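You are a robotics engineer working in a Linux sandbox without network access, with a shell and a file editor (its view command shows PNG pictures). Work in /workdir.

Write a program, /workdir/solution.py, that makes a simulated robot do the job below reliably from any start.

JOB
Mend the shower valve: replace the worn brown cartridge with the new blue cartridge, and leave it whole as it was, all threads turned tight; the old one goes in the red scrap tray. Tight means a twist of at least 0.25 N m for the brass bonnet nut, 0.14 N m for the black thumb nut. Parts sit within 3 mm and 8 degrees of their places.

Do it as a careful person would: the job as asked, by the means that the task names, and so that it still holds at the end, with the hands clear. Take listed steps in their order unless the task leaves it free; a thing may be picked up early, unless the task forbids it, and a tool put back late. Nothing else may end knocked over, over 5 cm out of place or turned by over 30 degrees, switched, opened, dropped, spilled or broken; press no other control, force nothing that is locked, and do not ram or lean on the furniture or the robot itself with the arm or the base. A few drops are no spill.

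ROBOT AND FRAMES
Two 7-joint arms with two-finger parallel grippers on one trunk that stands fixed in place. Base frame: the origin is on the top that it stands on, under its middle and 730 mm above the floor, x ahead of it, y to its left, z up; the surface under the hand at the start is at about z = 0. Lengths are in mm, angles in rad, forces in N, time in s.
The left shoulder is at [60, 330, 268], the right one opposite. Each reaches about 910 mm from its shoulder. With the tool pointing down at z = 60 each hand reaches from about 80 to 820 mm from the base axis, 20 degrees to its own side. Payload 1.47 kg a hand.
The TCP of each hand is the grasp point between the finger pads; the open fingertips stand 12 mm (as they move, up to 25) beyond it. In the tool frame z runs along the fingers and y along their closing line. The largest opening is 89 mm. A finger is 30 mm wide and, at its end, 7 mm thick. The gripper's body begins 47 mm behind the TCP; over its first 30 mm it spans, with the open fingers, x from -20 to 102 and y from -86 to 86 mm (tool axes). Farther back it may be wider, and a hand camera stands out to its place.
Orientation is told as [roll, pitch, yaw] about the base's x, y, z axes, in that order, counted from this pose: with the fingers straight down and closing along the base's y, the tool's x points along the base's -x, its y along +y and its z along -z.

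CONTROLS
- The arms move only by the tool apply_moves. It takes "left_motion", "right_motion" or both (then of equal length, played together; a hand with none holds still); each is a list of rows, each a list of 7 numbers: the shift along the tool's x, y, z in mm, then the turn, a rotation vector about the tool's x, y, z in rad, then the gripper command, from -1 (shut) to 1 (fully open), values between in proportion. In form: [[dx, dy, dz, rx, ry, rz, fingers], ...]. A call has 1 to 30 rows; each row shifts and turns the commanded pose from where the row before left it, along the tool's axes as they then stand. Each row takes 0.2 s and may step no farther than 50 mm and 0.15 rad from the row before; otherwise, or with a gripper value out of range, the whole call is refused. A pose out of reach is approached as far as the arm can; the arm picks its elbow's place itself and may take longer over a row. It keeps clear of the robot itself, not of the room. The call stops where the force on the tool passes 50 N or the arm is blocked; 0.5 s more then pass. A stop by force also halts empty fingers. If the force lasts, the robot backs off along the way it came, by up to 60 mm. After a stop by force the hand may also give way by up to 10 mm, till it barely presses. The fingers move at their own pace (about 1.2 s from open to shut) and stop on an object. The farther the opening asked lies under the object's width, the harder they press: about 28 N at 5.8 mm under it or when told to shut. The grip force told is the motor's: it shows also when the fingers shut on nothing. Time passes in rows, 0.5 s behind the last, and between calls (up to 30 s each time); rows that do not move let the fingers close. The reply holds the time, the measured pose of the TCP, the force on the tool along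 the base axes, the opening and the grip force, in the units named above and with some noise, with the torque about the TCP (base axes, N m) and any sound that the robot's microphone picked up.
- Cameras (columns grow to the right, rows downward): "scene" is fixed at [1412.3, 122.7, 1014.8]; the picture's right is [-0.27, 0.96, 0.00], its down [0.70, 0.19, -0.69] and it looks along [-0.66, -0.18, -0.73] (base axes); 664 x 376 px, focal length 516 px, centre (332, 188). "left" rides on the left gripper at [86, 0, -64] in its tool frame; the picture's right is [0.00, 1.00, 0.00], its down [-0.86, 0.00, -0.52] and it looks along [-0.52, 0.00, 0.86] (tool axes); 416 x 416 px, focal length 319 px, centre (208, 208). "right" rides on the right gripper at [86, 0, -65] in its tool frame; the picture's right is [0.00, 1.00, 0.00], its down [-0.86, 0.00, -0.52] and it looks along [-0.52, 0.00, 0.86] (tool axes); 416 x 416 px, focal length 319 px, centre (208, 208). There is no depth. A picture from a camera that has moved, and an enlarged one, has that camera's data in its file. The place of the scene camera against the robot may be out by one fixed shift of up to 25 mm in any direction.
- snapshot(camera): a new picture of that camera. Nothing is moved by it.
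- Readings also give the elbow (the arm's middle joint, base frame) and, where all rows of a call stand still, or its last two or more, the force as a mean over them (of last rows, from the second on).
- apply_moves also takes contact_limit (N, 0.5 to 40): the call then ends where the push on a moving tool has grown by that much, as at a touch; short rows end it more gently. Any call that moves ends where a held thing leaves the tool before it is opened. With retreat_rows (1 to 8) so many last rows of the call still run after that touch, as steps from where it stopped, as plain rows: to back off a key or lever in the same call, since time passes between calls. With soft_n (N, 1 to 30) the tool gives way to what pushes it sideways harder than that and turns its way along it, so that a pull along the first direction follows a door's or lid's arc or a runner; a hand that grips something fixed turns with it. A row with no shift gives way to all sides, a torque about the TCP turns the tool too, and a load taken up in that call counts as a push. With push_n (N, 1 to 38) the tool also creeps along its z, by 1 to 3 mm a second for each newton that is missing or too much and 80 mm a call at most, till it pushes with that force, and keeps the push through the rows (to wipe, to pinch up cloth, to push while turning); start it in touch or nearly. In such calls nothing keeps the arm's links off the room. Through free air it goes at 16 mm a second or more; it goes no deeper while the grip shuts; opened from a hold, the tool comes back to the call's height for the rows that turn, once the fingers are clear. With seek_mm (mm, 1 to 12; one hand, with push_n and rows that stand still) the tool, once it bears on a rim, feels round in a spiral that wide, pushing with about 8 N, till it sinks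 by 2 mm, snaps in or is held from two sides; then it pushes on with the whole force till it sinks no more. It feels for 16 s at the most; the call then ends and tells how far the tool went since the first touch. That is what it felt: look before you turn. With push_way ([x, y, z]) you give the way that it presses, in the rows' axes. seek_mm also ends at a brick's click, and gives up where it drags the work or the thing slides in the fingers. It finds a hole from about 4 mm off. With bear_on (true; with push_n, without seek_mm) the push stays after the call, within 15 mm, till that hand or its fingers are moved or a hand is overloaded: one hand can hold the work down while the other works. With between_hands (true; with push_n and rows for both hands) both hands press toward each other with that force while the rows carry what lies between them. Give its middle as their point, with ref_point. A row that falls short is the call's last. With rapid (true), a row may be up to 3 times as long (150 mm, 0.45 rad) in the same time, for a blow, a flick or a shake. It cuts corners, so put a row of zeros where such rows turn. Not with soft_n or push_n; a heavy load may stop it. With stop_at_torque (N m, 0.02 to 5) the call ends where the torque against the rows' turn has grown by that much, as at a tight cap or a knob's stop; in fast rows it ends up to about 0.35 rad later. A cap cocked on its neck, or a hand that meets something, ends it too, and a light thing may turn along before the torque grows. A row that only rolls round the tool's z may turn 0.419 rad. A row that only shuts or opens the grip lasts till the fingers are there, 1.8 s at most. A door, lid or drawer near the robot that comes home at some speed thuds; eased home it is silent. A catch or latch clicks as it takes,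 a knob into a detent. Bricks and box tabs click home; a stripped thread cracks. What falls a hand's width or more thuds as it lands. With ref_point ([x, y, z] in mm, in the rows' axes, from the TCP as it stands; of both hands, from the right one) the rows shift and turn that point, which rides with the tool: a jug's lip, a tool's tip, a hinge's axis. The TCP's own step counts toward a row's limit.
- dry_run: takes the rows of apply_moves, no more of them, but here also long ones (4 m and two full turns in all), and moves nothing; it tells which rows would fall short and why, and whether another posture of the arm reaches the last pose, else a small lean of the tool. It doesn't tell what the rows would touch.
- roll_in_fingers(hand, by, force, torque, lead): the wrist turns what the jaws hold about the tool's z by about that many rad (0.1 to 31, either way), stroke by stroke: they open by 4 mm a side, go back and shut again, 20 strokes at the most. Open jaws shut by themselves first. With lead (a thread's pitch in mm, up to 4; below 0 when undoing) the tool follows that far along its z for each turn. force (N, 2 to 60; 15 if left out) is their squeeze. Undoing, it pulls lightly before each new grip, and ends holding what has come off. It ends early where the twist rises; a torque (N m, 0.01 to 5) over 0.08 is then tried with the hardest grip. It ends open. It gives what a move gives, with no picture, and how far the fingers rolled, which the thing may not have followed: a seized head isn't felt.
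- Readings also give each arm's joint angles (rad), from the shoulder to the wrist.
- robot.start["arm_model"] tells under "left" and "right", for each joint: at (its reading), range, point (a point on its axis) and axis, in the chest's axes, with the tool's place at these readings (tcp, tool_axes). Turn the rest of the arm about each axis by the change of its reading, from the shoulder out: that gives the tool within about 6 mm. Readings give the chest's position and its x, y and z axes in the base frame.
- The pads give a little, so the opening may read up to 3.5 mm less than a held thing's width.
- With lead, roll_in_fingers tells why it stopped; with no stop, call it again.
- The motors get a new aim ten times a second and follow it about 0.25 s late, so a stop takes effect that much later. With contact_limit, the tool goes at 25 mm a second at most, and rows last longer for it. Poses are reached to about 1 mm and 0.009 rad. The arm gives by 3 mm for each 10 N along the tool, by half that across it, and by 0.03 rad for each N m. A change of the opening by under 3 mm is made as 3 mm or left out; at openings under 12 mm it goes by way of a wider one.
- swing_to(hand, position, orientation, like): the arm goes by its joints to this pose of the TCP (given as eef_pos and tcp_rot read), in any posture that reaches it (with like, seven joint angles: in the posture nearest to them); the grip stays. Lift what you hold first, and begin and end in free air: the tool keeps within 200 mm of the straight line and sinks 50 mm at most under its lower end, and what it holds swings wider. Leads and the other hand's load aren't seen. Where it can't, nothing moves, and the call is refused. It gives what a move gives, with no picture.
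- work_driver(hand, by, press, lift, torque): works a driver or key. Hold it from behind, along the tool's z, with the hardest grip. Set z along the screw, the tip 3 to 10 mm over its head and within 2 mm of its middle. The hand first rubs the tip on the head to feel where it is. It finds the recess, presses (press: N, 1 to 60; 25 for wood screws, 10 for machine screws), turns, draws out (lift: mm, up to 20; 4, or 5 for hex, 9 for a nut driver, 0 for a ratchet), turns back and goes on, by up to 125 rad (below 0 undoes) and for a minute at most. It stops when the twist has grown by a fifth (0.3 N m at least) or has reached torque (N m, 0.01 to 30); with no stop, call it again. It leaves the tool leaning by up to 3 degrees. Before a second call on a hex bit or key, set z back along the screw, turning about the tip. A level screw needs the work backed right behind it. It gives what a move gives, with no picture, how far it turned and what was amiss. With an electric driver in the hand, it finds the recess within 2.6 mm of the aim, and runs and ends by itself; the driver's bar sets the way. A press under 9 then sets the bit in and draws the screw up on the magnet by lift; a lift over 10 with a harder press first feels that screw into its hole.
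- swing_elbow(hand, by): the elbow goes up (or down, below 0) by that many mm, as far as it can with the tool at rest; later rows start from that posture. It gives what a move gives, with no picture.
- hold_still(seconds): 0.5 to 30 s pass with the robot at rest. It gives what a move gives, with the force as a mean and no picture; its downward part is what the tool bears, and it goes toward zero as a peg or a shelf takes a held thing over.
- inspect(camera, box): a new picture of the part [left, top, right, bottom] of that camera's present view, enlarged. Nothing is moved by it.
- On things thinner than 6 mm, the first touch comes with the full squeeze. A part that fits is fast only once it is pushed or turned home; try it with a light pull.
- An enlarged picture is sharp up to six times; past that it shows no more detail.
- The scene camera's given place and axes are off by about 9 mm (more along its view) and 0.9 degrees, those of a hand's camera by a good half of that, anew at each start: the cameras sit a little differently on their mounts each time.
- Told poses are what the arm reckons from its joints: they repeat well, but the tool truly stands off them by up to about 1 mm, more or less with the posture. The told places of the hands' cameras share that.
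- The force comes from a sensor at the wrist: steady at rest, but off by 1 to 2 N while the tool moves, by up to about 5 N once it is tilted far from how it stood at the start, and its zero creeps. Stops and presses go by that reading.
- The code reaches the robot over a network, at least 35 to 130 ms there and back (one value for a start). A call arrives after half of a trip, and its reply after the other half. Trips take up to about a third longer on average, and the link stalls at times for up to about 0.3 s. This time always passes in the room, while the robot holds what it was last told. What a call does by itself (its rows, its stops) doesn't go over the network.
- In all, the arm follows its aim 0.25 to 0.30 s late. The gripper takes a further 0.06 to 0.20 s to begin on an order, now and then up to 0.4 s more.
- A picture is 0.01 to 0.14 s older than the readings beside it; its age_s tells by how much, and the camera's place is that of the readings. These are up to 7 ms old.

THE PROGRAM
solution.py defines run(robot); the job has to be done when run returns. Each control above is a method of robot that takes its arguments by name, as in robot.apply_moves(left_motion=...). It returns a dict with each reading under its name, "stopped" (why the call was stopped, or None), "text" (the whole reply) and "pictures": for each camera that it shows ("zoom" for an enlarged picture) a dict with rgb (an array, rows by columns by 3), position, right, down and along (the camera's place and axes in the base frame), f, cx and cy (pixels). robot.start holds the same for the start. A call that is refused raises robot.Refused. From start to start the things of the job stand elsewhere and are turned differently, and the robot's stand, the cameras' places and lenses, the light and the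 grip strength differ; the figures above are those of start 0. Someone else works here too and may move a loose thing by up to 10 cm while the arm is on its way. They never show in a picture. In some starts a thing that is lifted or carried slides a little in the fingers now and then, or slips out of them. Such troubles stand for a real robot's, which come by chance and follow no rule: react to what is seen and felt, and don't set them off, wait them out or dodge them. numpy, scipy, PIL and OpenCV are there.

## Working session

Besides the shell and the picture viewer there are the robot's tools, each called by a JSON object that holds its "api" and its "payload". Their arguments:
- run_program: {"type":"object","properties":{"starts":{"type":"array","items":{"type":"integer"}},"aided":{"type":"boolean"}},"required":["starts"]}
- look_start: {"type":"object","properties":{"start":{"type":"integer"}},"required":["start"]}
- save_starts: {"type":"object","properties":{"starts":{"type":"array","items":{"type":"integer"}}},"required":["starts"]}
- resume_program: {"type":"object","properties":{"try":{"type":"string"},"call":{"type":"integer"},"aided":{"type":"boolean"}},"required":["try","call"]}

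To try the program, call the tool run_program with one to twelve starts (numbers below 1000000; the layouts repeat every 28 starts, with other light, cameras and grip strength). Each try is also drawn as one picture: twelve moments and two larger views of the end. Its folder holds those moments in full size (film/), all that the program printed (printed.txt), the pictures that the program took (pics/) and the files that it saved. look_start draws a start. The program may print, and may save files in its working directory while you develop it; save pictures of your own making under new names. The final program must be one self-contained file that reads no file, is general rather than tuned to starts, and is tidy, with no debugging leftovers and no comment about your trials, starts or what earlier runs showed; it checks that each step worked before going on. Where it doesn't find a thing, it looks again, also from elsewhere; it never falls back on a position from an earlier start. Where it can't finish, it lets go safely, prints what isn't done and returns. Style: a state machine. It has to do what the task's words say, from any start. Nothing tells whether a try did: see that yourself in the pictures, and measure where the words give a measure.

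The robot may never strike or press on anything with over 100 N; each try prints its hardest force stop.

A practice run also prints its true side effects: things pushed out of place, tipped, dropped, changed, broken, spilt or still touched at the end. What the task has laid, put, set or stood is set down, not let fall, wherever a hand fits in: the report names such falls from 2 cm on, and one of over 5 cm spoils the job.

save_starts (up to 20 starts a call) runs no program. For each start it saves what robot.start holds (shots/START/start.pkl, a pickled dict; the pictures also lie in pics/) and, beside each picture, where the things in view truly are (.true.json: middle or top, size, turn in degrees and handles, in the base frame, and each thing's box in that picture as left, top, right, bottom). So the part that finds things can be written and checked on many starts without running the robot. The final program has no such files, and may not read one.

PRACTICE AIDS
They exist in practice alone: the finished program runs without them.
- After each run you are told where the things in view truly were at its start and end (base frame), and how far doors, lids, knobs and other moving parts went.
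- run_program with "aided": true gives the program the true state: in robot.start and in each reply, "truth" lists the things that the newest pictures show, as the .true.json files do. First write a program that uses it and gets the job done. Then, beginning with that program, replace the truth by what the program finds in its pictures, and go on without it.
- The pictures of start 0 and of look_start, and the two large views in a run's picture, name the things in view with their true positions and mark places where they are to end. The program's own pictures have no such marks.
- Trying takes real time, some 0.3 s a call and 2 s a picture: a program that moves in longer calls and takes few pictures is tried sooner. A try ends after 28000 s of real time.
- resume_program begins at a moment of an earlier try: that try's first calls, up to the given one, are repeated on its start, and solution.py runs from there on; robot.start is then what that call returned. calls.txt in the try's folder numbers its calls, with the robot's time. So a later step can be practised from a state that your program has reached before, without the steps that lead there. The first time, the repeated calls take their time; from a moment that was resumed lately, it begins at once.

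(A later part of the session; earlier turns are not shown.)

```bash
cd /workdir; cat src/50_bench.py src/60_look.py
```

```text
# ---------------------------------------------------------------- the bench

class Bench:
    """All the things, where they are known to be, and the room between them."""

    GRID = np.mgrid[-415:416:5.0, -215:116:5.0, BOARD_TOP:BOARD_TOP + 1][..., 0].transpose(1, 2, 0)

    def __init__(self):
        self.board, self.bare = Thing("board", BOARD), None
        self.valve = Thing("valve", VALVE, [("brass", NECK + PIPES + POSTS)])
        self.leaflet = Thing("leaflet", SHEET, [("paper", SHEET)], BEHIND_SHEET)
        self.tray = Thing("red scrap tray", TRAY, [("red", TRAY)])
        self.knob = Part("knob", KNOB, [("white", KNOB)], (0, 0, 139), 29, [(17, 44)],
                         STEM.at(0, 0, CARTRIDGE_SEAT))
        self.nuts = [thumb_nut(-60), thumb_nut(60)]
        self.plate = Part("cover plate", PLATE, [("grey", PLATE)], (0, 0, 118), 30, [(11, 40)], POSTS)
        self.bonnet = Part("brass bonnet nut", BONNET, [("brass", BONNET)], (0, 0, 88), 34, [(13, 50)],
                           NECK, Thread(1.5, 4.5, 0.35))
        self.old = cartridge("worn cartridge", [("brass", STEM), ("brown", BARREL)])
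        self.new = cartridge("new cartridge", [("blue", BARREL), ("brass", STEM)])
        self.new.seated = False
        self.parts = [self.knob, *self.nuts, self.plate, self.bonnet, self.old, self.new]
        self.face = sum((part.shape.at(*part.seat) for part in (self.plate, *self.nuts, self.knob)), Shape())

    def known(self, but=()):
        things = [self.valve, self.leaflet, self.tray, *self.parts]
        return [thing for thing in things if thing.pose is not None and thing not in but]

    def assembly(self):
        """The valve's shape with all that is on it."""
        return sum((part.shape.at(*part.seat) for part in self.parts if part.seated), VALVE)

    def seat_of(self, part):
        return self.valve.pose * Pose(part.seat)

    def put_valve(self, pose):
        self.valve.pose = pose
        for part in self.parts:
            if part.seated:
                part.pose = self.seat_of(part)

    def over_floor(self, points):
        """The heights of points over the board or, beside it, over the table."""
        if self.board.pose is None:
            return points[:, 2] - BOARD_TOP
        return np.minimum(points[:, 2], BOARD.distance(self.board.pose.local(points)))

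    def among_things(self, points, but=(), enough=40.0):
        """How far each point is from the nearest thing, if that is less than enough."""
        room = np.full(len(points), enough)
        for thing in self.known(but):
            local = thing.pose.local(points)
            near = np.linalg.norm(local - thing.solid.middle, axis=1) < thing.solid.radius + enough
            if near.any():
                room[near] = np.minimum(room[near], thing.solid.distance(local[near]))
        return room

    def room(self, tool, gap, load=None, but=()):
        """The least room round the hand and its load (a part and its pose in the tool)."""
        points, spare = hand_points(round(gap))
        points = tool(points)
        room = (self.among_things(points, but, 55.0) - spare).min()
        if load:
            room = min(room, self.among_things((tool * load[1])(load[0].skin), but).min())
        return room

    def headroom(self, tool, gap):
        """The least room under the hand."""
        points, spare = hand_points(round(gap))
        return (self.over_floor(tool(points)) - spare).min()

    def from_board_edge(self, points):
        """How far inside the board's edge each point lies, seen from above."""
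        low, high = BOARD.boxes[0]
        local = self.board.pose.local(points)
        return np.minimum(local - low, high - local)[..., :2].min(-1)

    def in_sight(self, eye, point, clear, but=()):
        """Whether nothing stands between the eye and a ball of that radius round the point."""
        steps = np.arange(clear, norm(eye - point), 3.0)[:, None]
        return self.among_things(point + steps * unit(eye - point), but).min() > 1

    def painted(self, colour, but=()):
        """The shapes and poses of the known things that show this colour."""
        alike = {"black": ("black", "blue"), "grey": ("grey", "white", "black")}.get(colour, (colour,))
        return [(piece, thing.pose) for thing in self.known(but) for name, piece in thing.paints
                if name in alike or thing is self.leaflet]

    def map_bare_wood(self, views):
        """Notes for each spot of the board how far round it the pictures show nothing but wood."""
        bare = np.zeros(self.GRID.shape[:2], bool)
        for view in views:
            grey = view.tones.mean(-1)
            busy = np.hypot(cv2.Sobel(grey, -1, 1, 0), cv2.Sobel(grey, -1, 0, 1)) > 40
            plain = (view.colour("wood") > 0.5) & ~busy & ~view.behind_hand
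            plain &= ~view.shadow_of([(thing.solid, thing.pose) for thing in self.known()])
            plain[[0, -1]] = plain[:, [0, -1]] = False
            bare |= view.sample(plain.astype(np.float32), view.pixel(self.board.pose(self.GRID))) > 0.5
        bare[[0, -1]] = bare[:, [0, -1]] = False
        self.bare = 5 * cv2.distanceTransform(bare.astype(np.uint8), cv2.DIST_L2, 5)

    def bare_round(self, points):
        """How far the board is bare round the spots under these points."""
        cells = np.round((self.board.pose.local(points) - self.GRID[0, 0])[:, :2] / 5).astype(int)
        return self.bare[tuple(np.clip(cells, 0, np.array(self.bare.shape) - 1).T)]


# ---------------------------------------------------------------- moving about and finding things

class Scout:
    """The working arm as it moves clear of the things and finds them with its camera."""

    def __init__(self, robot, bench):
        self.arm, self.bench = Arm(robot, "right"), bench
        self.eye = Eye(robot.start["pictures"]["right"], self.arm.pose)
        self.front = 0.0                # the bearing from the valve away from the leaflet
        self.load = None                # the part in the fingers, and its pose in the tool

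    # ---- moving

    def is_free(self, tool):
        gap = max(self.arm.gap, self.arm.opening)
        if self.load and self.bench.over_floor((tool * self.load[1])(self.load[0].skin)).min() < 15:
            return False
        return self.bench.room(tool, gap, self.load) > 18 and self.bench.headroom(tool, gap) > 12

    def drawn_in(self, tool):
        """The pose, brought toward the shoulder if it lies too far out."""
        inward = -heading(self.arm.azimuth(tool.p))
        nearer = (tool.shifted(inward * distance) for distance in range(0, 150, 10))
        return next(filter(self.arm.reaches, nearer), tool)

    def route(self, goal):
        """Up, across and down to the goal, no higher than is needed to pass clear of everything."""
        start, roll = self.arm.aim, self.arm.roll_to(goal)
        for height in np.arange(min(start.p[2], goal.p[2]), 440, 15):
            up, over = [self.drawn_in(end.raised_to(height)) if height > end.p[2] else end for end in (start, goal)]
            path = line(up, over, 45, roll)
            if all(map(self.is_free, [up] + path[::-1])):
                break
        if up is not start:
            path = line(start, up, 25) + [up] + path
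        if over is not goal:
            path = path + [over] + line(over, goal, 25)
        return path

    def travel(self, goal):
        self.arm.fly(self.route(goal))

    # ---- taking pictures

    def view(self, point=None, half=None, past_load=True):
        """A picture from where the hand is, enlarged to show `half` mm round the point."""
        arm, eye, box = self.arm, self.eye, None
        if half is not None:
            local = (arm.pose * eye.mount).local(point)
            size = max(35.0, half * eye.f / local[2])
            if size < 0.85 * eye.centre.min():
                middle = np.clip(eye.centre + eye.f * local[:2] / local[2], size, 2 * eye.centre - size)
                box = [int(round(edge)) for edge in (*(middle - size), *(middle + size))]
        load = (self.load[0].shape, arm.pose * self.load[1]) if self.load and past_load else None
        return View(arm.picture(box), eye, arm.pose, arm.gap, load)

    def go_to_see(self, point, distance, side=None, size=30.0):
        """Brings the camera that far from the point, with a clear sight of it past the hand."""
        side = self.front if side is None else side
        sight = vec(-np.sin(9 * DEGREE), 0, np.cos(9 * DEGREE)) if self.load else self.eye.mount.axis
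        outward = heading(self.arm.azimuth(point) - np.pi / 2)
        ways = [(turn, lean) for turn in wrap(around(12)) for lean in np.arange(0, 61, 15) * DEGREE]
        for turn, lean in sorted(ways, key=lambda way: abs(way[0]) + 2.5 * way[1]):
            R = rot(outward * lean) @ hand_axes(side + turn)
            tool = Pose(point - R @ (self.eye.mount.p + distance * sight), R)
            camera = tool(self.eye.mount.p)
            if (self.arm.reaches(tool, 15) and camera[2] - point[2] > 0.55 * distance and self.is_free(tool)
                    and self.bench.in_sight(camera, point, size)):
                return self.travel(tool)
        raise Setback("there is no place to look from")

    def look(self, point, distance, half=None, side=None, size=30.0):
        self.go_to_see(point, distance, side, size)
        return self.view(point, half)

    def overview(self, point, height, roll):
        """A picture from high over the point, with the camera turned so far from outward."""
        self.travel(self.drawn_in(Pose(flat(point) + Z * height, hand_axes(self.arm.azimuth(point) + roll))))
        return self.view()

    # ---- the first look round

    def spot_valve(self, view):
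        """The whole valve's pose, or None: dark nuts on a colourless plate with wood all round it."""
        rims = rectangle(1, 1, 0)
        frame = np.vstack([np.linspace(a, b, 5, endpoint=False) for a, b in rims])
        on_plate, off_plate = frame * (72, 45, 0) + 121 * Z, frame * (92, 67, 0) + 121 * Z
        nuts, knob = vec((60, 7, 135), (-60, 7, 135), (60, -7, 135), (-60, -7, 135)), frame * (10, 10, 0) + 172 * Z
        starts = []
        for pixel, area in view.blobs("dark"):
            point = view.at_height(pixel, 133)
            if 100 < area / view.scale(point) ** 2 < 1100 and norm(point - self.arm.shoulder) < 850:
                starts += [Pose(flat(point) + 60 * heading(yaw), rot(Z * yaw)) for yaw in around(36)]

        def likeness(pose):
            return sum(view.sample(view.colour(name), view.pixel(pose(points))).mean() * weight
                       for name, points, weight in (("grey", on_plate, 1), ("grey", off_plate, -1),
                                                    ("dark", nuts, 0.7), ("white", knob, 0.3)))

        pose, agreed = best_fit(self.bench.face, sorted(starts, key=likeness, reverse=True)[:8], [view],
                                SLIDE_AND_TURN, 8, 0.6)
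        return pose if agreed > 0.45 else None

    def learn_wood(self, views):
        ring = self.bench.valve.pose([r * heading(a) + Z * BOARD_TOP for r in (140, 180) for a in around(30)])
        colours = np.vstack([view.sample(view.rgb, view.pixel(ring[view.shows(ring)])) for view in views])
        warmth = np.log((colours[:, 0] + 6) / (colours[:, 2] + 6))
        wood = colours[(warmth > 0.35) & (warmth < 0.9)]
        if len(wood) > 10:
            self.eye.wood = np.median(wood, axis=0)
        for view in views:
            view.kept.clear()

    def spot_board(self, valve, views):
        """The board's pose. It lies square to the valve, one way round or the other."""
        starts = (valve.shifted(shift) * Pose((0, 0, 0), rot(Z * turn))
                  for shift in shifts(100, 25) for turn in (0, np.pi))
        pose, agreed = best_fit(BOARD, starts, views[1:], SLIDE, 14, 0.33)
        if agreed < 0.2:
            raise Setback("the board is not to be made out")
        return pose

    def spot_leaflet(self, board, views):
        """The leaflet stands behind the valve and leans away from it."""
        bench, leaflet = self.bench, self.bench.leaflet
        paint = Paintwork(leaflet, bench.valve.place, views, [(bench.assembly(), bench.valve.pose)])
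        starts = [board * Pose((0, 0, 0), rot(Z * yaw)) * Pose((0, away, 5), rot(X * 60 * DEGREE))
                  for yaw in (-0.5, -0.25, 0, 0.25, 0.5) for away in (90, 130, 170, 210, 260)]
        likeliest = sorted(starts, key=paint.score, reverse=True)[:4]
        stood = (paint.climb(start, SLIDE_AND_TURN, 20) for start in likeliest)
        guesses = (guess for pose in stood for guess in (pose, paint.climb(pose, WAYS, 20)))
        pose, agreed = best_fit(SHEET, guesses, views, WAYS, 25, 0.7)
        if agreed < 0.3:
            raise Setback("the leaflet is not to be seen")
        leaflet.pose = pose

    def survey(self, attempt):
        """Finds the valve, the board and the leaflet, and learns how the camera truly sits."""
        bench, arm, face = self.bench, self.arm, self.bench.face
        self.eye.mount = self.eye.told_mount
        stands = [(400, 37), (540, 30), (440, 55), (400, 0), (400, -40)]
        for radius, angle in stands[attempt % len(stands):] + stands[:attempt % len(stands)]:
            views = [self.overview(arm.shoulder + radius * heading(angle * DEGREE), 400, 135 * DEGREE)]
            pose = self.spot_valve(views[0])
            if pose is not None:
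                break
        else:
            raise Setback("the valve is not to be seen")
        views += [self.overview(pose.p, 370, roll * DEGREE) for roll in (135, 45, -45, -135)]
        pose = fit_mount(face, pose, views, self.eye, 16)
        if agreement(face, pose, views) < 0.4:
            raise Setback("what looked like the valve is not")
        bench.put_valve(pose)
        self.learn_wood(views)
        board = self.spot_board(pose, views)
        pose = Pose(pose.p, board.R)
        bench.put_valve(pose)
        self.spot_leaflet(board, views)
        self.front = bearing(-pose.R[:, 1])
        near = [self.look(pose((0, 0, 130)), distance, None, self.front + turn * DEGREE, 60)
                for turn, distance in ((0, 175), (90, 190), (180, 175))]
        bench.put_valve(fit_mount(face, pose, views + near, self.eye, 3))
        if agreement(face, bench.valve.pose, near) < 0.45:
            raise Setback("the pictures of the valve disagree")
        self.search_tray(views)
        self.search(bench.new, views)
        bench.board.pose = board
        bench.map_bare_wood(views)

    # ---- finding things

    def wide_views(self, first):
        """Pictures of the whole bench, one at a time, beginning with the place given."""
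        valve = self.bench.valve.pose
        places = [valve((x, y, BOARD_TOP)) for x in (-300, 0, 300) for y in (-110, 120)]
        places = [flat(first) + Z * BOARD_TOP] + sorted(places, key=lambda place: norm(place - first))
        for turn in (0, np.pi, np.pi / 2):
            for place in places[:7 if turn < 2 else 3]:
                try:
                    yield self.look(place, 400, None, self.front + turn, 140)
                except Dropped:
                    raise
                except Setback:
                    continue

    def sightings(self, thing, view):
        """The pixels of the patches that might be the thing, the likeliest first."""
        name, piece = thing.paints[0]
        usual = np.prod(np.sort(np.ptp(piece.corners, axis=0))[1:])
        found = []
        for pixel, area in view.blobs(name, self.bench.painted(name, [thing])):
            point = view.at_height(pixel, 30)
            size = area / view.scale(point) ** 2 / usual
            along, across, _ = self.bench.valve.pose.local(point)
            if 0.15 < size < 3.5 and abs(along) < 520 and -270 < across < 400:
                found.append((abs(np.log(size)), pixel))
        return [pixel for _, pixel in sorted(found, key=lambda item: item[0])]

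    def fit_tray(self, point, views):
        tray = self.bench.tray
        paint = Paintwork(tray, point, views)
        starts = [Pose(flat(point) + Z * BOARD_TOP, rot(Z * yaw)) for yaw in around(8)[:4]]
        pose = max((paint.climb(start, SLIDE_AND_TURN, 8) for start in starts), key=paint.score)
        pose = fit(TRAY, pose, views, SLIDE_AND_TURN, 4)
        if paint.share(pose) < 0.5 or agreement(TRAY, pose, views) < 0.3:
            return False
        tray.pose = pose
        return True

    def search_tray(self, views=()):
        tray = self.bench.tray
        last = (tray if tray.pose is not None else self.bench.valve).place
        for view in chain(views, self.wide_views(last)):
            for pixel in self.sightings(tray, view):
                if self.fit_tray(view.at_height(pixel, 30), list(views) if view in views else [view]):
                    return
        raise Setback("the tray is not to be seen")

    def locate_tray(self):
        place = self.bench.tray.place
        if not self.fit_tray(place, [self.look(place, 360, 130, size=90)]):
            self.search_tray()
            place = self.bench.tray.place
            self.fit_tray(place, [self.look(place, 360, 130, size=90)])

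    def recognise(self, part, point, views):
        """The part's pose, whichever way up it lies near the point, or None."""
        shape, (name, piece) = part.shape, part.paints[0]
        paint = Paintwork(part, point, views, self.bench.painted(name, [part]))
        if part.round:
            turns = [rot(heading(yaw) * tilt * DEGREE) for tilt, ways in ((0, 1), (50, 8), (90, 12))
                     for yaw in around(ways)]
        else:
            turns = [rot(Z * yaw) for yaw in around(12)[:6]]
        poses = [paint.climb(Pose(point - R @ piece.middle, R), SHIFT, shape.radius / 6) for R in turns]
        poses = [paint.climb(pose, WAYS, shape.radius / 6) for pose in sorted(poses, key=paint.score)[-4:]]
        if part.round:
            poses += [pose.nudged(np.r_[0, 0, 0, np.pi * pose.R[:, 0]], shape.middle) for pose in poses]
        found = []
        for pose in poses:
            pose = fit(shape, pose, views, WAYS, 3)
            square = round(pose.tilt / (np.pi / 2)) * np.pi / 2
            settled = pose.nudged(np.r_[0, 0, 0, unit(np.cross(Z, pose.axis)) * (square - pose.tilt)], shape.middle)
            for trial, favour in ((pose, 1.0), (fit(shape, settled, views, SHIFT_AND_TURN, 3), 1.25)):
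                agreed = agreement(shape, trial, views)
                if agreed > 0.4 and paint.share(trial) > -0.2 and -6 < trial(shape.corners)[:, 2].min() < 165:
                    edges = sum(len(view.edges_of(shape, trial)[0]) for view in views)
                    found.append((favour * (agreed - 0.35) * np.sqrt(edges), trial))
        return max(found, key=lambda item: item[0], default=(0, None))[1]

    def examine(self, part, view, pixel):
        """Looks at a patch from two more sides. Gives the part's pose if that is what it is."""
        side, radius = attitude(view.tool)[1], part.shape.radius
        point, ray = view.at_height(pixel, 45), view.ray(pixel)
        second = self.look(point, 260 + radius, 90 + radius, side + np.pi / 2, 45)
        meetings = [meeting(view.camera.p, ray, second.camera.p, second.ray(other))
                    for other in self.sightings(part, second)]
        miss, point = min((m for m in meetings if -10 < m[1][2] < 190), key=lambda m: m[0], default=(99, point))
        if miss > 10 + radius / 2:
            return None
        views = [self.look(point, 170 + radius, 25 + radius, attitude(second.tool)[1] + turn, radius)
                 for turn in (0, -100 * DEGREE)]
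        return self.recognise(part, point, views)

    def search(self, part, views=(), last=None):
        part.pose, ruled_out = None, []
        for view in chain(views, self.wide_views(self.bench.valve.place if last is None else last)):
            for pixel in self.sightings(part, view)[:3]:
                point = view.at_height(pixel, 30)
                if sum(norm(point - other) < 30 for other in ruled_out) < 2:
                    part.pose = self.examine(part, view, pixel)
                    if part.pose is not None:
                        return
                    ruled_out.append(point)
        raise Setback("it is not to be seen")

    def confirm(self, part):
        """Looks at the part where it is thought to be. Tells whether it is there."""
        shape, pose, radius = part.shape, part.pose, part.shape.radius
        view = self.look(part.place, 175 + radius, 18 + radius, size=radius)
        ways = SLIDE if part.round and pose.tilt < 0.05 else SLIDE_AND_TURN
        paint = Paintwork(part, part.place, [view], self.bench.painted(part.paints[0][0], [part]))
        pose, agreed = best_fit(shape, [pose, paint.climb(pose, ways, 3)], [view], ways, 3)
        if agreed < 0.45 or paint.share(pose) < -0.2:
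            return False
        part.pose = pose
        return True

    def locate(self, part, last):
        if part.pose is None or not self.confirm(part):
            self.search(part, last=last if part.pose is None else part.place)

    def locate_valve(self, side=None):
        """Finds the valve anew. Gives the picture that shows it."""
        bench, shape = self.bench, self.bench.assembly()
        for turn in (0, 60 * DEGREE, -60 * DEGREE):
            pose = bench.valve.pose
            view = self.look(pose((0, 0, 115)), 225, 100, (self.front if side is None else side) + turn, 70)
            pose, agreed = best_fit(shape, [pose], [view], SLIDE_AND_TURN, 5)
            if agreed > 0.4:
                bench.put_valve(pose)
                return view
            wide = self.look(bench.valve.place, 380, None, size=120)
            starts = map(bench.valve.pose.shifted, shifts(105, 15))
            pose, agreed = best_fit(shape, starts, [wide], SLIDE_AND_TURN, 10, 0.55)
            if agreed > 0.35:
                bench.put_valve(pose)
        raise Setback("the valve is not to be made out")
```

```bash
cd /workdir; cat src/70_hand.py
```

```text
# ---------------------------------------------------------------- handling parts

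class Hold:
    """A way to take a part: the tool's pose, the width it shuts on and how far it opens for it."""

    def __init__(self, tool, width, opening, cost):
        self.tool, self.width, self.opening, self.cost = tool, width, opening, cost


class Fitter(Scout):
    """The working arm as it takes, carries, turns and presses parts."""

    PUSH = 37.0
    PAD_SPOTS = [(0, 13), (0, 9), (7, 8), (0, 5), (11, 4)]      # toward the pad's low corner, from its tip

    def __init__(self, robot, bench):
        super().__init__(robot, bench)
        self.failed = []                # tool poses that have led to setbacks

    def setbacks_at(self, tool):
        return sum(norm(tool.p - other.p) < 25 and norm(rotvec(tool.R.T @ other.R)) < 0.2 for other in self.failed)

    def dislike(self, tool):
        """The cost of a tool pose for its lean, for its camera's side and for past setbacks."""
        lean, side = attitude(tool)
        return norm(lean) + 0.3 * abs(wrap(side - self.front)) + self.setbacks_at(tool)

    # ---- choosing holds and places

    def rate(self, part, tool, width):
        """The hold with the tool at this pose, or None if the hand cannot be there."""
        arm, bench = self.arm, self.bench
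        shut = part.pose.local(tool(hand_points(width + 3)[0]))
        if (not (arm.reaches(tool) and arm.reaches(tool.shifted(60 * Z))) or bench.headroom(tool, width) < 1
                or part.shape.distance(shut).min() < 0.5):
            return None
        for opening in (width + 15, width + 7):
            room = bench.room(tool, opening, but=[part])
            if room > 1.5:
                cost = self.dislike(tool) + 4 / min(room, 15) + (opening < width + 10)
                return Hold(tool, width, opening, cost)
        return None

    def holds_along(self, part):
        """Holds with the tool along the part's axis, as it has to be held on the valve."""
        if part.pose.tilt > 40 * DEGREE:
            return []
        turn = swing(Z, part.pose.axis)
        sides = self.front + around(12) if part.round else bearing(part.pose.R[:, 1]) + around(12)
        holds = [self.rate(part, Pose(part.pose((0, 0, part.grip)), turn @ hand_axes(side)), part.width)
                 for side in sides]
        return sorted(filter(None, holds), key=lambda hold: hold.cost)

    def holds_across(self, part):
        """Holds with the fingers closing level and square to the part's axis, at any lean."""
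        axis, holds = part.pose.axis, []
        sides = self.front + around(12) if norm(flat(axis)) < 0.15 else bearing(axis) + around(2)
        for side, lean, (height, width) in product(sides, np.arange(-50, 61, 10) * DEGREE, part.waists):
            R = hand_axes(side, lean)
            for rank, (off_middle, depth) in enumerate(self.PAD_SPOTS):
                on_pad = vec(-off_middle * np.sign(lean), 0, finger_reach(width) - depth)
                hold = self.rate(part, Pose(part.pose((0, 0, height)) - R @ on_pad, R), width)
                if hold:
                    hold.cost += 0.15 * rank
                    holds.append(hold)
                    break
        return sorted(holds, key=lambda hold: hold.cost)

    def backed_off(self, part, tool, opening):
        """The tool drawn back along its axis till the fingers are clear of the part."""
        tips = fingers(round(opening)).corners * (1, 0, 1)
        for distance in range(10, 130, 5):
            back = tool.shifted(-distance * tool.axis)
            if back.local(part.pose(part.skin))[:, 2].min() > tips[:, 2].max() + 8 or distance >= 70:
                return back

    def can_approach(self, part, hold):
        hover = self.backed_off(part, hold.tool, hold.opening)
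        way_in = line(hover.shifted(60 * Z), hover, 20) + line(hover, hold.tool, 10)
        return (all(self.bench.room(pose, hold.opening, but=[part]) > 1 for pose in way_in)
                and self.arm.could_follow(self.route(hover) + [hold.tool]))

    def first_hold(self, part, holds):
        return next((hold for hold in holds[:8] if self.can_approach(part, hold)), None)

    def free_spots(self, part):
        """Bare spots on the board that leave room round the part, the handiest first."""
        bench = self.bench
        points = bench.board.pose(bench.GRID[::4, ::4].reshape(-1, 3))
        size = np.ptp(part.shape.corners[:, :2], axis=0).min() / 2
        room = bench.among_things(points + 10 * Z, [part], size + 60) - size
        away = np.linalg.norm(points - flat(self.arm.shoulder), axis=1)
        good = (bench.bare_round(points) > size + 8) & (room > 12) & (250 < away) & (away < 690)
        cost = (np.linalg.norm(points - flat(bench.valve.place), axis=1) + 3 * np.maximum(45 - room, 0)
                + 2 * np.maximum(70 + size - bench.from_board_edge(points), 0) * part.round)
        for loose in set(bench.known([part])) & {bench.tray, bench.new}:
            cost += np.maximum(220 - np.linalg.norm(points - flat(loose.place), axis=1), 0)
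        return points[good][np.argsort(cost[good])]

    def can_take_again(self, part, pose):
        """Whether the hand could take the part up from this pose, to fit it or to stand it up."""
        if pose.tilt < 0.1:
            tool = Pose(pose((0, 0, part.grip)), hand_axes(self.arm.azimuth(pose.p)))
        else:
            R = hand_axes(bearing(-pose.axis), 45 * DEGREE)
            tool = Pose(pose((0, 0, part.waists[0][0])) - 20 * R[:, 2], R)
        return (self.arm.reaches(tool) and self.arm.reaches(tool.shifted(100 * Z))
                and (pose.tilt < 0.1 or self.bench.room(tool, part.width + 15, but=[part]) > 10))

    def place_for(self, part, grip, width, lying=False):
        """The tool pose that sets the part down on the board, standing or lying, or None."""
        bench, options, spots = self.bench, [], self.free_spots(part)[:200]
        for side, way in product(self.front + around(12), (1, -1) if lying else (0,)):
            R = hand_axes(side)
            R = swing(R @ grip.axis, way * heading(side) if lying else Z) @ R
            turned = Pose((0, 0, 0), R) * grip
            offset = -flat(turned(part.shape.middle)) - Z * turned(part.shape.corners)[:, 2].min()
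            points, spare = hand_points(width)
            if R[2, 2] < -0.5 and (Pose(offset, R)(points)[:, 2] - spare).min() > 1:
                cost = self.dislike(Pose(offset, R))
                options += [(cost + 0.02 * rank, Pose(spot + offset, R)) for rank, spot in enumerate(spots)]
        tools = [tool for _, tool in sorted(options, key=lambda option: option[0])]
        for margin, tool in product((20, 8), tools):
            if (bench.bare_round((tool * grip)(part.shape.corners)).min() > margin / 2
                    and self.arm.reaches(tool) and self.arm.reaches(tool.shifted(80 * Z))
                    and all(norm(tool.p - other.p) > 40 for other in self.failed)
                    and all(bench.room(tool.shifted(rise * Z), width + 15, (part, grip), [part]) > margin
                            for rise in (0, 40, 80))
                    and self.can_take_again(part, tool * grip)):
                return tool
        return None

    def place_in_tray(self):
        """The tool pose that lays the held cartridge in the tray, as flat as the arm can."""
        (part, grip), bench, options = self.load, self.bench, []
        tray = bench.tray.pose
        for end, turn, slope, slack in product((0, np.pi), range(-45, 46, 15), (26, 32, 38, 45, 55, 90), (8, 20)):
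            side = bearing(tray.R[:, 0]) + end + turn * DEGREE
            R = hand_axes(side, (90 - slope) * DEGREE)
            R = swing(R @ grip.axis, -R[:, 2]) @ R
            rim = (Pose((0, 0, 0), R) * grip)(part.shape.corners)
            foot = tray((0, 0, TRAY_FLOOR)) + heading(side) * (53 - slack)
            tool = Pose(foot - flat(R @ grip.p) - Z * rim[:, 2].min(), R)
            if (self.arm.reaches(tool, 2) and self.arm.reaches(tool.shifted(40 * Z), 2)
                    and bench.headroom(tool, 25) > 12 and bench.room(tool.shifted(8 * Z), 25, self.load) > 4
                    and all(bench.room(tool.shifted(rise * Z), 25, self.load, [bench.tray]) > 12 for rise in (0, 50))):
                options.append((slope + abs(turn) / 4 + slack / 3 + 25 * self.setbacks_at(tool), tool))
        for _, tool in sorted(options, key=lambda option: option[0])[:20]:
            if self.arm.could_follow(self.route(tool.shifted(35 * Z)) + [tool]):
                return tool
        raise Setback("the hand cannot get at the tray")

    # ---- taking and letting go

    def grasp(self, part, hold):
        arm = self.arm
        self.failed.append(hold.tool)
        arm.set_fingers(hold.opening)
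        self.travel(self.backed_off(part, hold.tool, hold.opening))
        if not arm.feel(hold.tool) and norm(arm.pose.p - hold.tool.p) > 3:
            raise Setback("the fingers touched something on the way in")
        arm.set_fingers(0)
        if not hold.width - 4 < arm.gap < hold.width + 3:
            arm.set_fingers(max(hold.opening, arm.gap + 6))
            raise Setback(f"the fingers shut to {arm.gap:.0f} mm, not on it")
        self.failed.pop()
        arm.held_width = hold.width
        arm.relax()
        self.take_up(part)

    def take_up(self, part):
        grip = self.arm.pose.inverse() * part.pose
        self.load = part, grip.shifted(-Y * grip(part.shape.middle)[1])

    def lift(self):
        """Draws the held part straight up till it is free, against friction if need be."""
        arm, (part, grip) = self.arm, self.load
        foot = (arm.pose * grip).p
        on_guide = norm(flat(foot - self.bench.seat_of(part).p)) < 8
        top = arm.pose.p[2] + max(12.0, part.mouth + 4 - foot[2] if on_guide else 0.0)
        part.seated, part.pose = False, None
        while arm.pose.p[2] < top - 1.5 and not arm.feel(arm.aim.raised_to(top), 5):
            for step in count():
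                arm.lean_on(-2.5)
                if step > 1 and arm.force[2] > -2.5:
                    break
                if arm.force[2] < -44 or arm.pose.p[2] > top + 4:
                    self.lower_again()
                    raise Setback("it does not come free")

    def lower_again(self):
        while self.arm.force[2] < -3:
            self.arm.lean_on(2.5)
        part = self.load[0]
        self.let_go()
        part.seated = True

    def let_go(self):
        arm, (part, grip) = self.arm, self.load
        arm.relax()
        part.pose, self.load = arm.pose * grip, None
        arm.set_fingers(arm.gap + 15)
        self.draw_back(part)

    def draw_back(self, part):
        self.arm.aim = self.arm.pose
        self.arm.play(line(self.arm.aim, self.backed_off(part, self.arm.aim, self.arm.gap), 12))

    def set_down(self, tool, clearance=25.0):
        """Lowers the held part till it touches what is under it, and lets go."""
        self.failed.append(tool)
        self.travel(tool.shifted(clearance * Z))
        if self.arm.feel(tool.shifted(-16 * Z), 3):
            raise Setback("there is nothing under it where it was to stand")
        if self.arm.pose.p[2] > tool.p[2] + 11 or "blocked" in self.arm.text:
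            raise Setback("it touched something before it was down")
        self.failed.pop()
        self.let_go()

    def measure_grip(self):
        """Sees how the part lies in the fingers."""
        (part, grip), tool = self.load, self.arm.pose
        shape, pose = part.shape, tool * grip
        view = self.view(pose(shape.middle), shape.radius + 12, past_load=False)
        in_jaws = np.array([[*tool.R[:, 0], 0, 0, 0], [*tool.axis, 0, 0, 0], [0, 0, 0, *tool.R[:, 1]],
                            [0, 0, 0, *tool.axis]])
        slides = sorted(product((0, -4, 4), (0, 4, 8, -4), (0, -0.15, 0.15)), key=lambda s: norm(s * vec(1, 1, 25)))
        starts = (pose.nudged(vec(*slide, 0) @ in_jaws, grip.local((0, 0, 15))) for slide in slides)
        pose, agreed = best_fit(shape, starts, [view], in_jaws, 3, 0.62)
        pose, agreed = best_fit(shape, [pose], [view], WAYS, 1)
        if agreed < 0.45:
            raise Setback("it is not to be made out in the fingers")
        self.load = part, tool.inverse() * pose

    # ---- work on the valve

    def poise_over(self, part, seat, rise):
        """Puts the open fingers squarely round a part that is so far up its thread."""
        arm = self.arm
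        arm.set_fingers(part.width + 8)
        arm.fly(line(arm.aim, Pose(seat.p + Z * (rise + part.grip), hand_axes(attitude(arm.aim)[1]))))

    def unscrew(self, part):
        arm, thread, seat, rolled = self.arm, part.thread, self.bench.seat_of(part), 0.0
        self.load = None
        for _ in range(7):
            rolled += arm.roll_in_fingers(by=-31, force=45, lead=-thread.pitch)
            if "come off" in arm.text:
                arm.opening, arm.held_width = 0, part.width
                self.load = part, Pose((0, 0, part.grip), rot(X * np.pi))
                return
            self.poise_over(part, seat, min(thread.advance(rolled), thread.travel) - 1)
        raise Setback("it does not come off its thread")

    def aim_at_guide(self, part):
        """The seat of the held part, as a close picture of its guide shows it."""
        valve = self.bench.valve.pose
        if not part.round:
            return valve * Pose(part.seat)
        top = valve(part.seat * (1, 1, 0) + Z * part.mouth)
        shape = part.guide + CARTRIDGE.at(0, 0, CARTRIDGE_SEAT) if part is self.bench.bonnet else part.guide
        pose, agreed = best_fit(shape, [valve], [self.view(top, part.guide.radius + 5)], SLIDE, 1.5)
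        return (pose if agreed > 0.35 else valve) * Pose(part.seat)

    def tool_at(self, seat):
        """The tool pose that puts the held part upright with its foot at the seat."""
        part, grip = self.load
        R = hand_axes(self.front)
        R = swing(R @ grip.axis, Z) @ R
        turn = 0.0 if part.round else wrap(2 * (bearing(seat.R[:, 0]) - bearing(R @ grip.R[:, 0]))) / 2
        tools = [Pose(seat.p - turned @ grip.p, turned) for turned in (rot(Z * turn) @ R, rot(Z * (turn + np.pi)) @ R)]
        return next(filter(self.arm.reaches, tools), tools[0])

    def slip_over(self, seat):
        """Lowers the held part onto its guide till it meets its seat, thread or seal."""
        arm, (part, grip) = self.arm, self.load
        tool = self.tool_at(seat)
        stem = CARTRIDGE_SEAT + 95 if part in (self.bench.plate, self.bench.bonnet) else 0
        self.travel(tool.shifted(Z * (max(part.mouth, stem) + 7 - seat.p[2])))
        for shift in [0 * X] + [r * heading(a) for r, n in ((0, 1), (1.0, 4), (1.9, 6)) for a in around(n) + r]:
            arm.fly(line(arm.aim, tool.shifted(shift + Z * (arm.aim.p[2] - tool.p[2]))))
            arm.feel(tool.shifted(shift - 2 * Z), 3)
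            self.press(part.mouth - 4, 7 if part.thread else 20)
            if (arm.pose * grip).p[2] < part.mouth - 2:
                return
            arm.relax()
            arm.play([arm.aim.shifted(5 * Z)])
        raise Setback("it does not find its way on")

    def press(self, height, force):
        """Pushes the held part down till its foot is at that height or the push is that hard."""
        arm, grip = self.arm, self.load[1]
        for _ in range(70):
            if arm.force[2] > force or (arm.pose * grip).p[2] < height:
                break
            arm.lean_on(2.5)

    def press_on_top(self, part):
        """Pushes a seated part home with the tips of the shut fingers."""
        arm, top = self.arm, self.bench.seat_of(part)((0, 0, part.height + finger_reach(0)))
        self.travel(Pose(top + 22 * Z, hand_axes(self.front)))
        arm.set_fingers(0)
        if arm.feel(arm.aim.shifted(-27 * Z), 3):
            raise Setback("it is not where it was put")
        for _ in range(40):
            if arm.force[2] > self.PUSH:
                break
            arm.lean_on(2.5)
        arm.relax()
        arm.fly([arm.aim.shifted(25 * Z)])

    def screw_on(self, seat):
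        """Turns the part that has just been put on its thread till a second try finds it tight."""
        arm, (part, grip) = self.arm, self.load
        thread, rolled, tight = part.thread, 0.0, False
        arm.relax()
        part.pose, self.load = arm.pose * grip, None
        for _ in range(9):
            self.poise_over(part, seat, max(thread.travel - thread.advance(rolled), 0))
            more = arm.roll_in_fingers(by=31, force=20, lead=thread.pitch, torque=thread.twist)
            was_tight, tight, rolled = tight, "rose to the torque" in arm.text, rolled + more
            if tight and was_tight and more < 1:
                return self.draw_back(part)
        raise Setback("it does not get tight")
```

```bash
cd /workdir; cat src/80_job.py; cat tools/hook.py tools/build.sh tools/lg.sh tools/ed.py
```

```text
# ---------------------------------------------------------------- the job

class Job:
    """The state machine. Each state is a method that does its work and gives the next state."""

    MOST_SETBACKS, MOST_TURNS = 9, 12   # for any one step

    def __init__(self, robot):
        self.robot = robot
        self.bench = bench = Bench()
        self.fitter = Fitter(robot, bench)
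        self.steps = ([(part, self.park) for part in (bench.knob, *bench.nuts, bench.plate, bench.bonnet)]
                      + [(bench.old, self.scrap)]
                      + [(part, self.fit_on) for part in (bench.new, bench.bonnet, bench.plate, *bench.nuts, bench.knob)])
        self.setbacks = self.turns = 0
        self.lost_at = None

    @property
    def part(self):
        return self.steps[0][0]

    def run(self):
        state = self.clear_left_arm
        while state is not None:
            try:
                state = state()
            except (Setback, self.robot.Refused) as setback:
                state = self.note(setback, state)

    def note(self, setback, state):
        print(f"{state.__name__}, {self.part.name if self.steps else 'valve'}: {setback}")
        fitter = self.fitter
        if isinstance(setback, Dropped):
            part = fitter.load[0]
            part.pose, part.seated, fitter.load = None, False, None
            self.lost_at = fitter.arm.pose.p
        if state == self.give_up:
            return self.finish
        if state == self.finish:
            return None
        self.setbacks += 1
        return self.give_up if self.setbacks > self.MOST_SETBACKS else self.back_off

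    # ---- states

    def clear_left_arm(self):
        arm = Arm(self.robot, "left")
        raised = arm.pose.raised_to(420)
        aside = Pose(flat(arm.shoulder) + (240, 190, 420), raised.R)
        arm.play(line(arm.aim, raised, 25) + [raised] + line(raised, aside))
        self.fitter.arm.fly(line(self.fitter.arm.aim, self.fitter.drawn_in(self.fitter.arm.aim.raised_to(380))))
        return self.choose

    def choose(self):
        if self.bench.board.pose is None:
            return self.survey
        if not self.steps:
            return self.finish
        if self.fitter.load:
            return self.steps[0][1]
        return self.take_off if self.part.seated else self.pick_up

    def survey(self):
        self.fitter.survey(self.setbacks)
        self.setbacks = 0
        return self.choose

    def take_off(self):
        fitter, part = self.fitter, self.part
        fitter.locate_valve()
        hold = fitter.first_hold(part, fitter.holds_along(part))
        if hold is None:
            raise Setback("the hand cannot get at it")
        fitter.grasp(part, hold)
        if part.thread:
            fitter.unscrew(part)
        fitter.lift()
        return self.choose

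    def pick_up(self):
        fitter, part = self.fitter, self.part
        fitter.locate(part, self.lost_at)
        hold = fitter.first_hold(part, fitter.holds_along(part))
        if hold is None:
            return self.turn_upright
        fitter.grasp(part, hold)
        fitter.lift()
        return self.choose

    def turn_upright(self):
        """Stands a fallen or ill-placed part on the board, by way of its side if need be."""
        fitter, part = self.fitter, self.part
        self.turns += 1
        if self.turns > self.MOST_TURNS:
            raise Setback("it does not stay upright")
        holds = fitter.holds_across(part)
        for lying, hold in product((False, True), holds[:60]):
            place = fitter.place_for(part, hold.tool.inverse() * part.pose, hold.width, lying)
            if place is not None and fitter.can_approach(part, hold):
                fitter.grasp(part, hold)
                fitter.lift()
                fitter.set_down(place)
                if not lying:
                    part.pose = Pose(flat(part.pose.p) + Z * BOARD_TOP)
                return self.pick_up
        raise Setback("the hand cannot get at it")

    def put_aside(self):
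        fitter = self.fitter
        (part, grip), width = fitter.load, round(fitter.arm.gap)
        place = fitter.place_for(part, grip, width) or fitter.place_for(part, grip, width, lying=True)
        if place is None:
            raise Setback("there is no room to set it down")
        fitter.set_down(place)
        part.pose = place * grip
        return self.choose

    def park(self):
        self.put_aside()
        return self.next_step

    def scrap(self):
        fitter = self.fitter
        fitter.locate_tray()
        fitter.measure_grip()
        fitter.set_down(fitter.place_in_tray(), 35)
        return self.check_tray

    def check_tray(self):
        tray = self.bench.tray
        view = self.fitter.look(tray.place, 300, 90, size=90)
        floor = (view.silhouette(slab(58, 43, 29, 30), tray.pose) > 0) & ~view.behind_hand
        covered = (view.colour("red")[floor] < 0.5).sum() / view.scale(tray.place) ** 2
        self.part.pose, self.lost_at = None, tray.place
        if covered < 700:
            raise Setback("it is not in the tray")
        return self.next_step

    def fit_on(self):
        fitter, part = self.fitter, self.part
        fitter.go_to_see(self.bench.valve.pose((0, 0, 115)), 225, size=70)
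        fitter.measure_grip()
        fitter.locate_valve()
        seat = fitter.aim_at_guide(part)
        fitter.slip_over(seat)
        part.seated = True
        if part.thread:
            fitter.screw_on(seat)
        elif part is self.bench.knob:
            fitter.press(seat.p[2] + 2, 24)
            fitter.let_go()
            fitter.press_on_top(part)
        else:
            fitter.press(seat.p[2] - 8, fitter.PUSH)
            fitter.let_go()
        return self.check_seat

    def check_seat(self):
        part = self.part
        self.bench.put_valve(self.bench.valve.pose)
        view = self.fitter.locate_valve()
        seat = self.bench.seat_of(part)
        shape = STEM if part is self.bench.new else part.shape
        pose, agreed = best_fit(shape, [seat.shifted(rise * Z) for rise in (0, 4, 8, 14)], [view], RISE, 3, 0.6)
        if agreed < 0.3 or abs(pose.p[2] - seat.p[2]) > 2.2:
            raise Setback("it does not sit in its place")
        return self.next_step

    def next_step(self):
        self.steps.pop(0)
        self.setbacks = self.turns = 0
        self.fitter.failed.clear()
        return self.choose

    def back_off(self):
        fitter, arm = self.fitter, self.fitter.arm
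        arm.relax()
        if fitter.load:
            fitter.lift()
            return self.put_aside if self.setbacks % 2 == 0 else self.choose
        arm.set_fingers(min(arm.gap + 8, WIDE_OPEN))
        arm.feel(arm.aim.shifted(-40 * arm.aim.axis), 6)
        return self.choose

    def give_up(self):
        if self.fitter.load:
            self.fitter.lift()
            self.put_aside()
        return self.finish

    def finish(self):
        for part, state in self.steps:
            print(f"Not done: {state.__name__.replace('_', ' ')}, {part.name}")
        arm = self.fitter.arm
        if not self.fitter.load:
            arm.play(line(arm.aim, self.fitter.drawn_in(arm.aim.raised_to(330)), 25))
        return None


def run(robot):
    Job(robot).run()


# ======== DEV HOOK
import pickle as _pk, time as _tm, functools as _ft, traceback as _tb
np.set_printoptions(precision=2, suppress=True, linewidth=220)
DEV = dict(stop_after=None, drops={}, quiet=False)
class _R:
    def __init__(s, r):
        s.r = r; s.start = r.start; s.Refused = r.Refused; s.n = 0; s.t = 0; s.truth = r.start.get('truth'); s.lean = []
    def __getattr__(s, k):
        f = getattr(s.r, k)
        def g(**a):
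            rep = f(**a); s.n += 1
            if 'truth' in rep and k in ('snapshot', 'inspect'): s.truth = rep['truth']
            if 't' in rep: s.t = rep['t']
            if k == 'dry_run':
                if 'short' in rep['text']: print('      dry:', rep['text'][:230])
            elif 'right_eef_pos' in rep:
                ex = [x[:120] for x in rep['text'].split('\n') if not x.startswith(('left_', 'right_', 'chest', 't:')) and 'joints allow' not in x and not x.startswith(('hardest press', 'stops so far'))]
                ex = [x.replace('the force on the tool changed by as much as was asked', 'TOUCH').split('; the commanded')[0].replace('stopped in row ', 'r').replace(' (right hand)', '').replace('stopped: the twist at the wrist rose to the torque asked for', 'TIGHT') for x in ex]
                rows = a.get('right_motion', [])
                F = rep['right_wrist_force']
                if len(rows) == 1 and abs(abs(rows[0][2]) - 2.5) < .3 and not ex:
                    s.lean.append(f"{rep['right_eef_pos'][2]:.1f}:{F[2]:.0f}")
                else:
                    s.flush()
                    print(f"    #{s.n} t{s.t:.0f} {k[:5]}{len(rows)}{'c' if 'contact_limit' in a else ''}", rep['right_eef_pos'], rep['right_tcp_rot'], 'F', F, 'gap', rep['right_finger_gap'], 'j7', rep['right_joint angles'][6], *ex)
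            return rep
        return g
    def flush(s):
        if s.lean: print('      lean', ' '.join(s.lean)); s.lean = []
_G = {}
def _fmt(x):
    if isinstance(x, Pose): return f'P{x.p} tilt{np.degrees(x.tilt):.1f}@{np.degrees(bearing(x.axis)):.0f} yaw{np.degrees(bearing(x.R[:,0])):.1f}'
    if isinstance(x, Thing): return x.name
    if isinstance(x, Hold): return f'Hold({x.tool.p} lean{np.degrees(attitude(x.tool)[0])} side{np.degrees(attitude(x.tool)[1]):.0f} w{x.width} o{x.opening} c{x.cost:.2f})'
    if isinstance(x, (tuple, list)): return '(' + ' '.join(map(_fmt, x[:4])) + ')'
    if isinstance(x, float): return f'{x:.2f}'
    if isinstance(x, View): return f'v{getattr(x, "idx", "?")}'
    if callable(x) and hasattr(x, '__name__'): return x.__name__
    if isinstance(x, Shape): return 'S'
    return str(x)
def _trace(cls, names, pre=False):
    for n in names:
        def mk(f, n):
            @_ft.wraps(f)
            def g(self, *a, **k):
                _G['r'].flush()
                if pre:
                    print(f'== {n} [{self.part.name if self.steps else ""}] call {_G["r"].n} t{_G["r"].t:.0f} wall{_tm.time()-_G["t0"]:.0f}')
                    if _G['r'].t > DEV.get('tmax', 2100): raise SystemExit
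                    if DEV['stop_after'] and DEV['stop_after'](self, n): raise SystemExit
                t = _tm.process_time(); r = f(self, *a, **k); _G['r'].flush()
                if not pre: print(f'  {n}', *map(_fmt, [x for x in a if not isinstance(x, list)]), '->', _fmt(r), f'cpu{_tm.process_time()-t:.1f}')
                return r
            return g
        setattr(cls, n, mk(getattr(cls, n), n))
_trace(Job, [n for n in ('survey take_off pick_up turn_upright put_aside park scrap check_tray fit_on check_seat back_off give_up finish hold_valve').split() if hasattr(Job, n)], True)
_trace(Fitter, 'spot_valve fit_tray recognise examine confirm first_hold place_in_tray aim_at_guide'.split())
_bf = best_fit
def best_fit(shape, starts, views, ways, reach, enough=0.75):
    r = _bf(shape, starts, views, ways, reach, enough); print('    fit', _fmt(views), _fmt(r)); return r
_fm = fit_mount
def fit_mount(shape, pose, views, eye, reach):
    r = _fm(shape, pose, views, eye, reach); print('    mount', _fmt(r), eye.mount.p, f'{agreement(shape, r, views):.2f}'); return r
_mg = Fitter.measure_grip
def _mg2(self):
    _mg(self); g = self.load[1]; print('  grip', g.p, 'tilt', np.degrees(g.axis[:2]), 'spin', round(np.degrees(bearing(g.R[:, 0])), 1))
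Fitter.measure_grip = _mg2
_vw = Scout.view
def _vw2(self, point=None, half=None, past_load=True):
    v = _vw(self, point, half, past_load); v.idx = _G['i'] = _G.get('i', -1) + 1
    cv2.imwrite(f'v{v.idx:03d}.png', v.rgb[:, :, ::-1].astype(np.uint8))
    P = lambda p: None if p is None else (p.p, p.R)
    b = self.bench; things = [b.board, b.valve, b.leaflet, b.tray, *b.parts]
    _pk.dump(dict(f=v.f, cx=v.centre[0] + .5, cy=v.centre[1] + .5, tool=P(v.tool), gap=v.gap, mount=P(self.eye.mount), wood=self.eye.wood, front=self.front,
                  load=self.load and (b.parts.index(self.load[0]), P(self.load[1])), past=past_load, poses=[P(t.pose) for t in things], seated=[p.seated for p in b.parts],
                  truth=_G['r'].truth), open(f'v{v.idx:03d}.pkl', 'wb'))
    if _G['r'].truth and not DEV['quiet']:
        print(f'    v{v.idx} T', '; '.join(f"{t['name'].split()[-2][:5]}{t['name'].split()[-1][:3]} {t.get('centre', t.get('top'))} {t.get('tilt', '')}" for t in _G['r'].truth if ' ' in t['name'] and 'board' not in t['name']).replace('.0', ''))
    return v
Scout.view = _vw2
def run(robot):
    _G.clear(); _G['r'] = r = _R(robot); _G['t0'] = _tm.time()
    try:
        _G['job'] = job = Job(r)
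        if 'setup' in DEV: DEV['setup'](job)
        job.run()
    except SystemExit: pass
    except Exception: print(_tb.format_exc())
    r.flush(); print('\n' * DEV.get('pad', 0) + (' ' * 100 + '\n') * 22); print('END calls', r.n, 't', r.t, 'wall', round(_tm.time() - _G['t0']), 'cpu', round(_tm.process_time()))
#!/bin/bash
# build.sh [dev] [extra python]
cd /workdir
if [ "$1" = dev ]; then cat src/*.py tools/hook.py > solution.py; echo "$2" >> solution.py; else cat src/*.py > solution.py; fi
python -c "exec(compile(open('solution.py').read(),'solution.py','exec'))" && wc -l solution.py
#!/bin/bash
# lg.sh run from to
sed -e 's/the force on the tool changed by as much.*/TOUCH/' -e 's/stopped in row//' -e 's/(right hand)://' -e 's/ hardest press of base, trunk or arm so far:/ HP/' -e 's/stops so far:/ST/' -e 's/ j7 [-0-9.]*//' -e 's/ cpu0\..//' -e 's/tilt0.0@0 //' -e 's/  */ /g' /workdir/runs/$1/printed.txt | sed -n "/$2/,/${3:-END}/p" | cut -c1-${W:-220}
def rep(f,a,b,n=1):
    p='/workdir/src/'+f if not f.startswith('/') else f
    import glob
    p=glob.glob(p+'*')[0] if not p.endswith('.py') else p
    s=open(p).read()
    assert s.count(a)>=1, ('missing',f,a[:70])
    assert n==0 or s.count(a)==n, ('count',s.count(a),f,a[:70])
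    open(p,'w').write(s.replace(a,b))
def between(f,a,b,new):
    import glob
    p=glob.glob('/workdir/src/'+f+'*')[0]; s=open(p).read()
    i=s.index(a); j=s.index(b,i+1) if b else len(s)
    open(p,'w').write(s[:i]+new+s[j:])
```

```bash
cd /workdir; cat tools/t1.py; cat tools/dev.py; ls runs | tail -20; nproc; free -g
```

```text
exec(open('dev.py').read())
import os
_bf=best_fit
def best_fit(*a):
    global A
    r=_bf(*a); A=r[1]; return r
for d in sorted(glob.glob('/workdir/runs/02[012]_*')):
    run=os.path.basename(d); v0=load(run,0); out=[]
    T=[t for t in (v0.truth or []) if t['name']=='shower valve']
    for i in range(10 if run in('022_start3','022_start6') else 5):
        v=load(run,i,v0.eye); T=T or [t for t in v.truth if t['name']=='shower valve']
        f=fitter(v); f.bench=Bench(); t=time.time(); p=f.spot_valve(v)
        out.append(f'{A:.2f}'+('' if p is None else f'({norm(p.p[:2]-T[0]["centre"][:2]):.0f})'))
    print(run,*out,f'{time.time()-t:.1f}s')
import glob,pickle,sys,time
_src=''.join(open(f).read() for f in sorted(glob.glob('/workdir/src/*.py')))
open('/tmp/sol_dev.py','w').write(_src)
exec(compile(_src,'/tmp/sol_dev.py','exec'))
np.set_printoptions(precision=2,suppress=True,linewidth=200)
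class _E: pass
def load(run,i,eye=None):
    d=glob.glob(f'/workdir/runs/{run}')[0]
    q=pickle.load(open(f'{d}/v{i:03d}.pkl','rb')); q['rgb']=cv2.imread(f'{d}/v{i:03d}.png')[:,:,::-1]
    if eye is None:
        eye=Eye.__new__(Eye); eye.mount=Pose(*q['mount']); eye.wood=q['wood']; eye.f=319; eye.centre=vec(208,208)
    b=Bench()
    for t,p in zip([b.board,b.valve,b.leaflet,b.tray,*b.parts],q['poses']): t.pose=p and Pose(*p)
    for p,s in zip(b.parts,q['seated']): p.seated=s
    tool=Pose(*q['tool']); ld=q['load'] and (b.parts[q['load'][0]],Pose(*q['load'][1]))
    v=View(q,eye,tool,q['gap'],(ld[0].shape,tool*ld[1]) if ld and q['past'] else None)
    v.bench=b; v.truth=q['truth']; v.held=ld; v.front=q['front']; v.idx=i
    return v
class _Arm(Arm):
    def __init__(s,v): s.shoulder=vec(60,-330,268); s.aim=s.pose=v.tool; s.gap=s.opening=v.gap; s.last_joint=0
    def could_follow(s,p): return True
def fitter(v):
    f=Fitter.__new__(Fitter); f.arm=_Arm(v); f.bench=v.bench; f.eye=v.eye; f.front=v.front; f.load=v.held; f.failed=[]; f.spots=[]; return f
def fmt(x): return f'P{x.p} tilt{np.degrees(x.tilt):.1f}@{np.degrees(bearing(x.axis)):.0f} yaw{np.degrees(bearing(x.R[:,0])):.1f}' if x is not None else 'None'
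def bgr(view): return np.ascontiguousarray(view.rgb[:,:,::-1]).clip(0,255).astype(np.uint8)
def draw(view,items,k=1,hand=False):
    im=cv2.resize(bgr(view),None,fx=k,fy=k,interpolation=cv2.INTER_CUBIC)
    if hand:
        c,_=cv2.findContours(cv2.resize(view.silhouette(fingers(view.gap),view.tool),None,fx=k,fy=k),cv2.RETR_LIST,cv2.CHAIN_APPROX_NONE); cv2.drawContours(im,c,-1,(0,0,255),1)
    for sh,po in items:
        _,px,_=view.edges_of(sh,po)
        for u in px[::2]: cv2.circle(im,tuple(int(round(16*((x+.5)*k-.5))) for x in u),12,(0,255,0),-1,cv2.LINE_AA,4)
    return im
def crop(view,items,P,half,size=400):
    c=view.pixel(P); r=half*view.scale(P); k=size/(2*r)
    M=np.array([[k,0,size/2-k*c[0]],[0,k,size/2-k*c[1]]])
    im=cv2.warpAffine(bgr(view),M,(size,size),flags=cv2.INTER_CUBIC)
    for sh,po in items:
        _,px,_=view.edges_of(sh,po)
        for u in px[::max(1,int(2.5/k))]: cv2.circle(im,tuple(int(round(16*x)) for x in M@[*u,1]),14,(0,255,0),-1,cv2.LINE_AA,4)
    return im
def sheet(ims,cols,f='/workdir/out/b.png'):
    ims=list(ims)
    while len(ims)%cols: ims.append(np.zeros_like(ims[0]))
    cv2.imwrite(f,np.vstack([np.hstack(ims[i:i+cols]) for i in range(0,len(ims),cols)]))
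018_start8
019_start5
020_start4
020_start8
021_start0
021_start4
021_start5
021_start8
022_start1
022_start10
022_start11
022_start12
022_start13
022_start14
022_start15
022_start2
022_start3
022_start6
022_start7
022_start9
2
               total        used        free      shared  buff/cache   available
Mem:               3           0           3           0           0           3
Swap:              0           0           0
```

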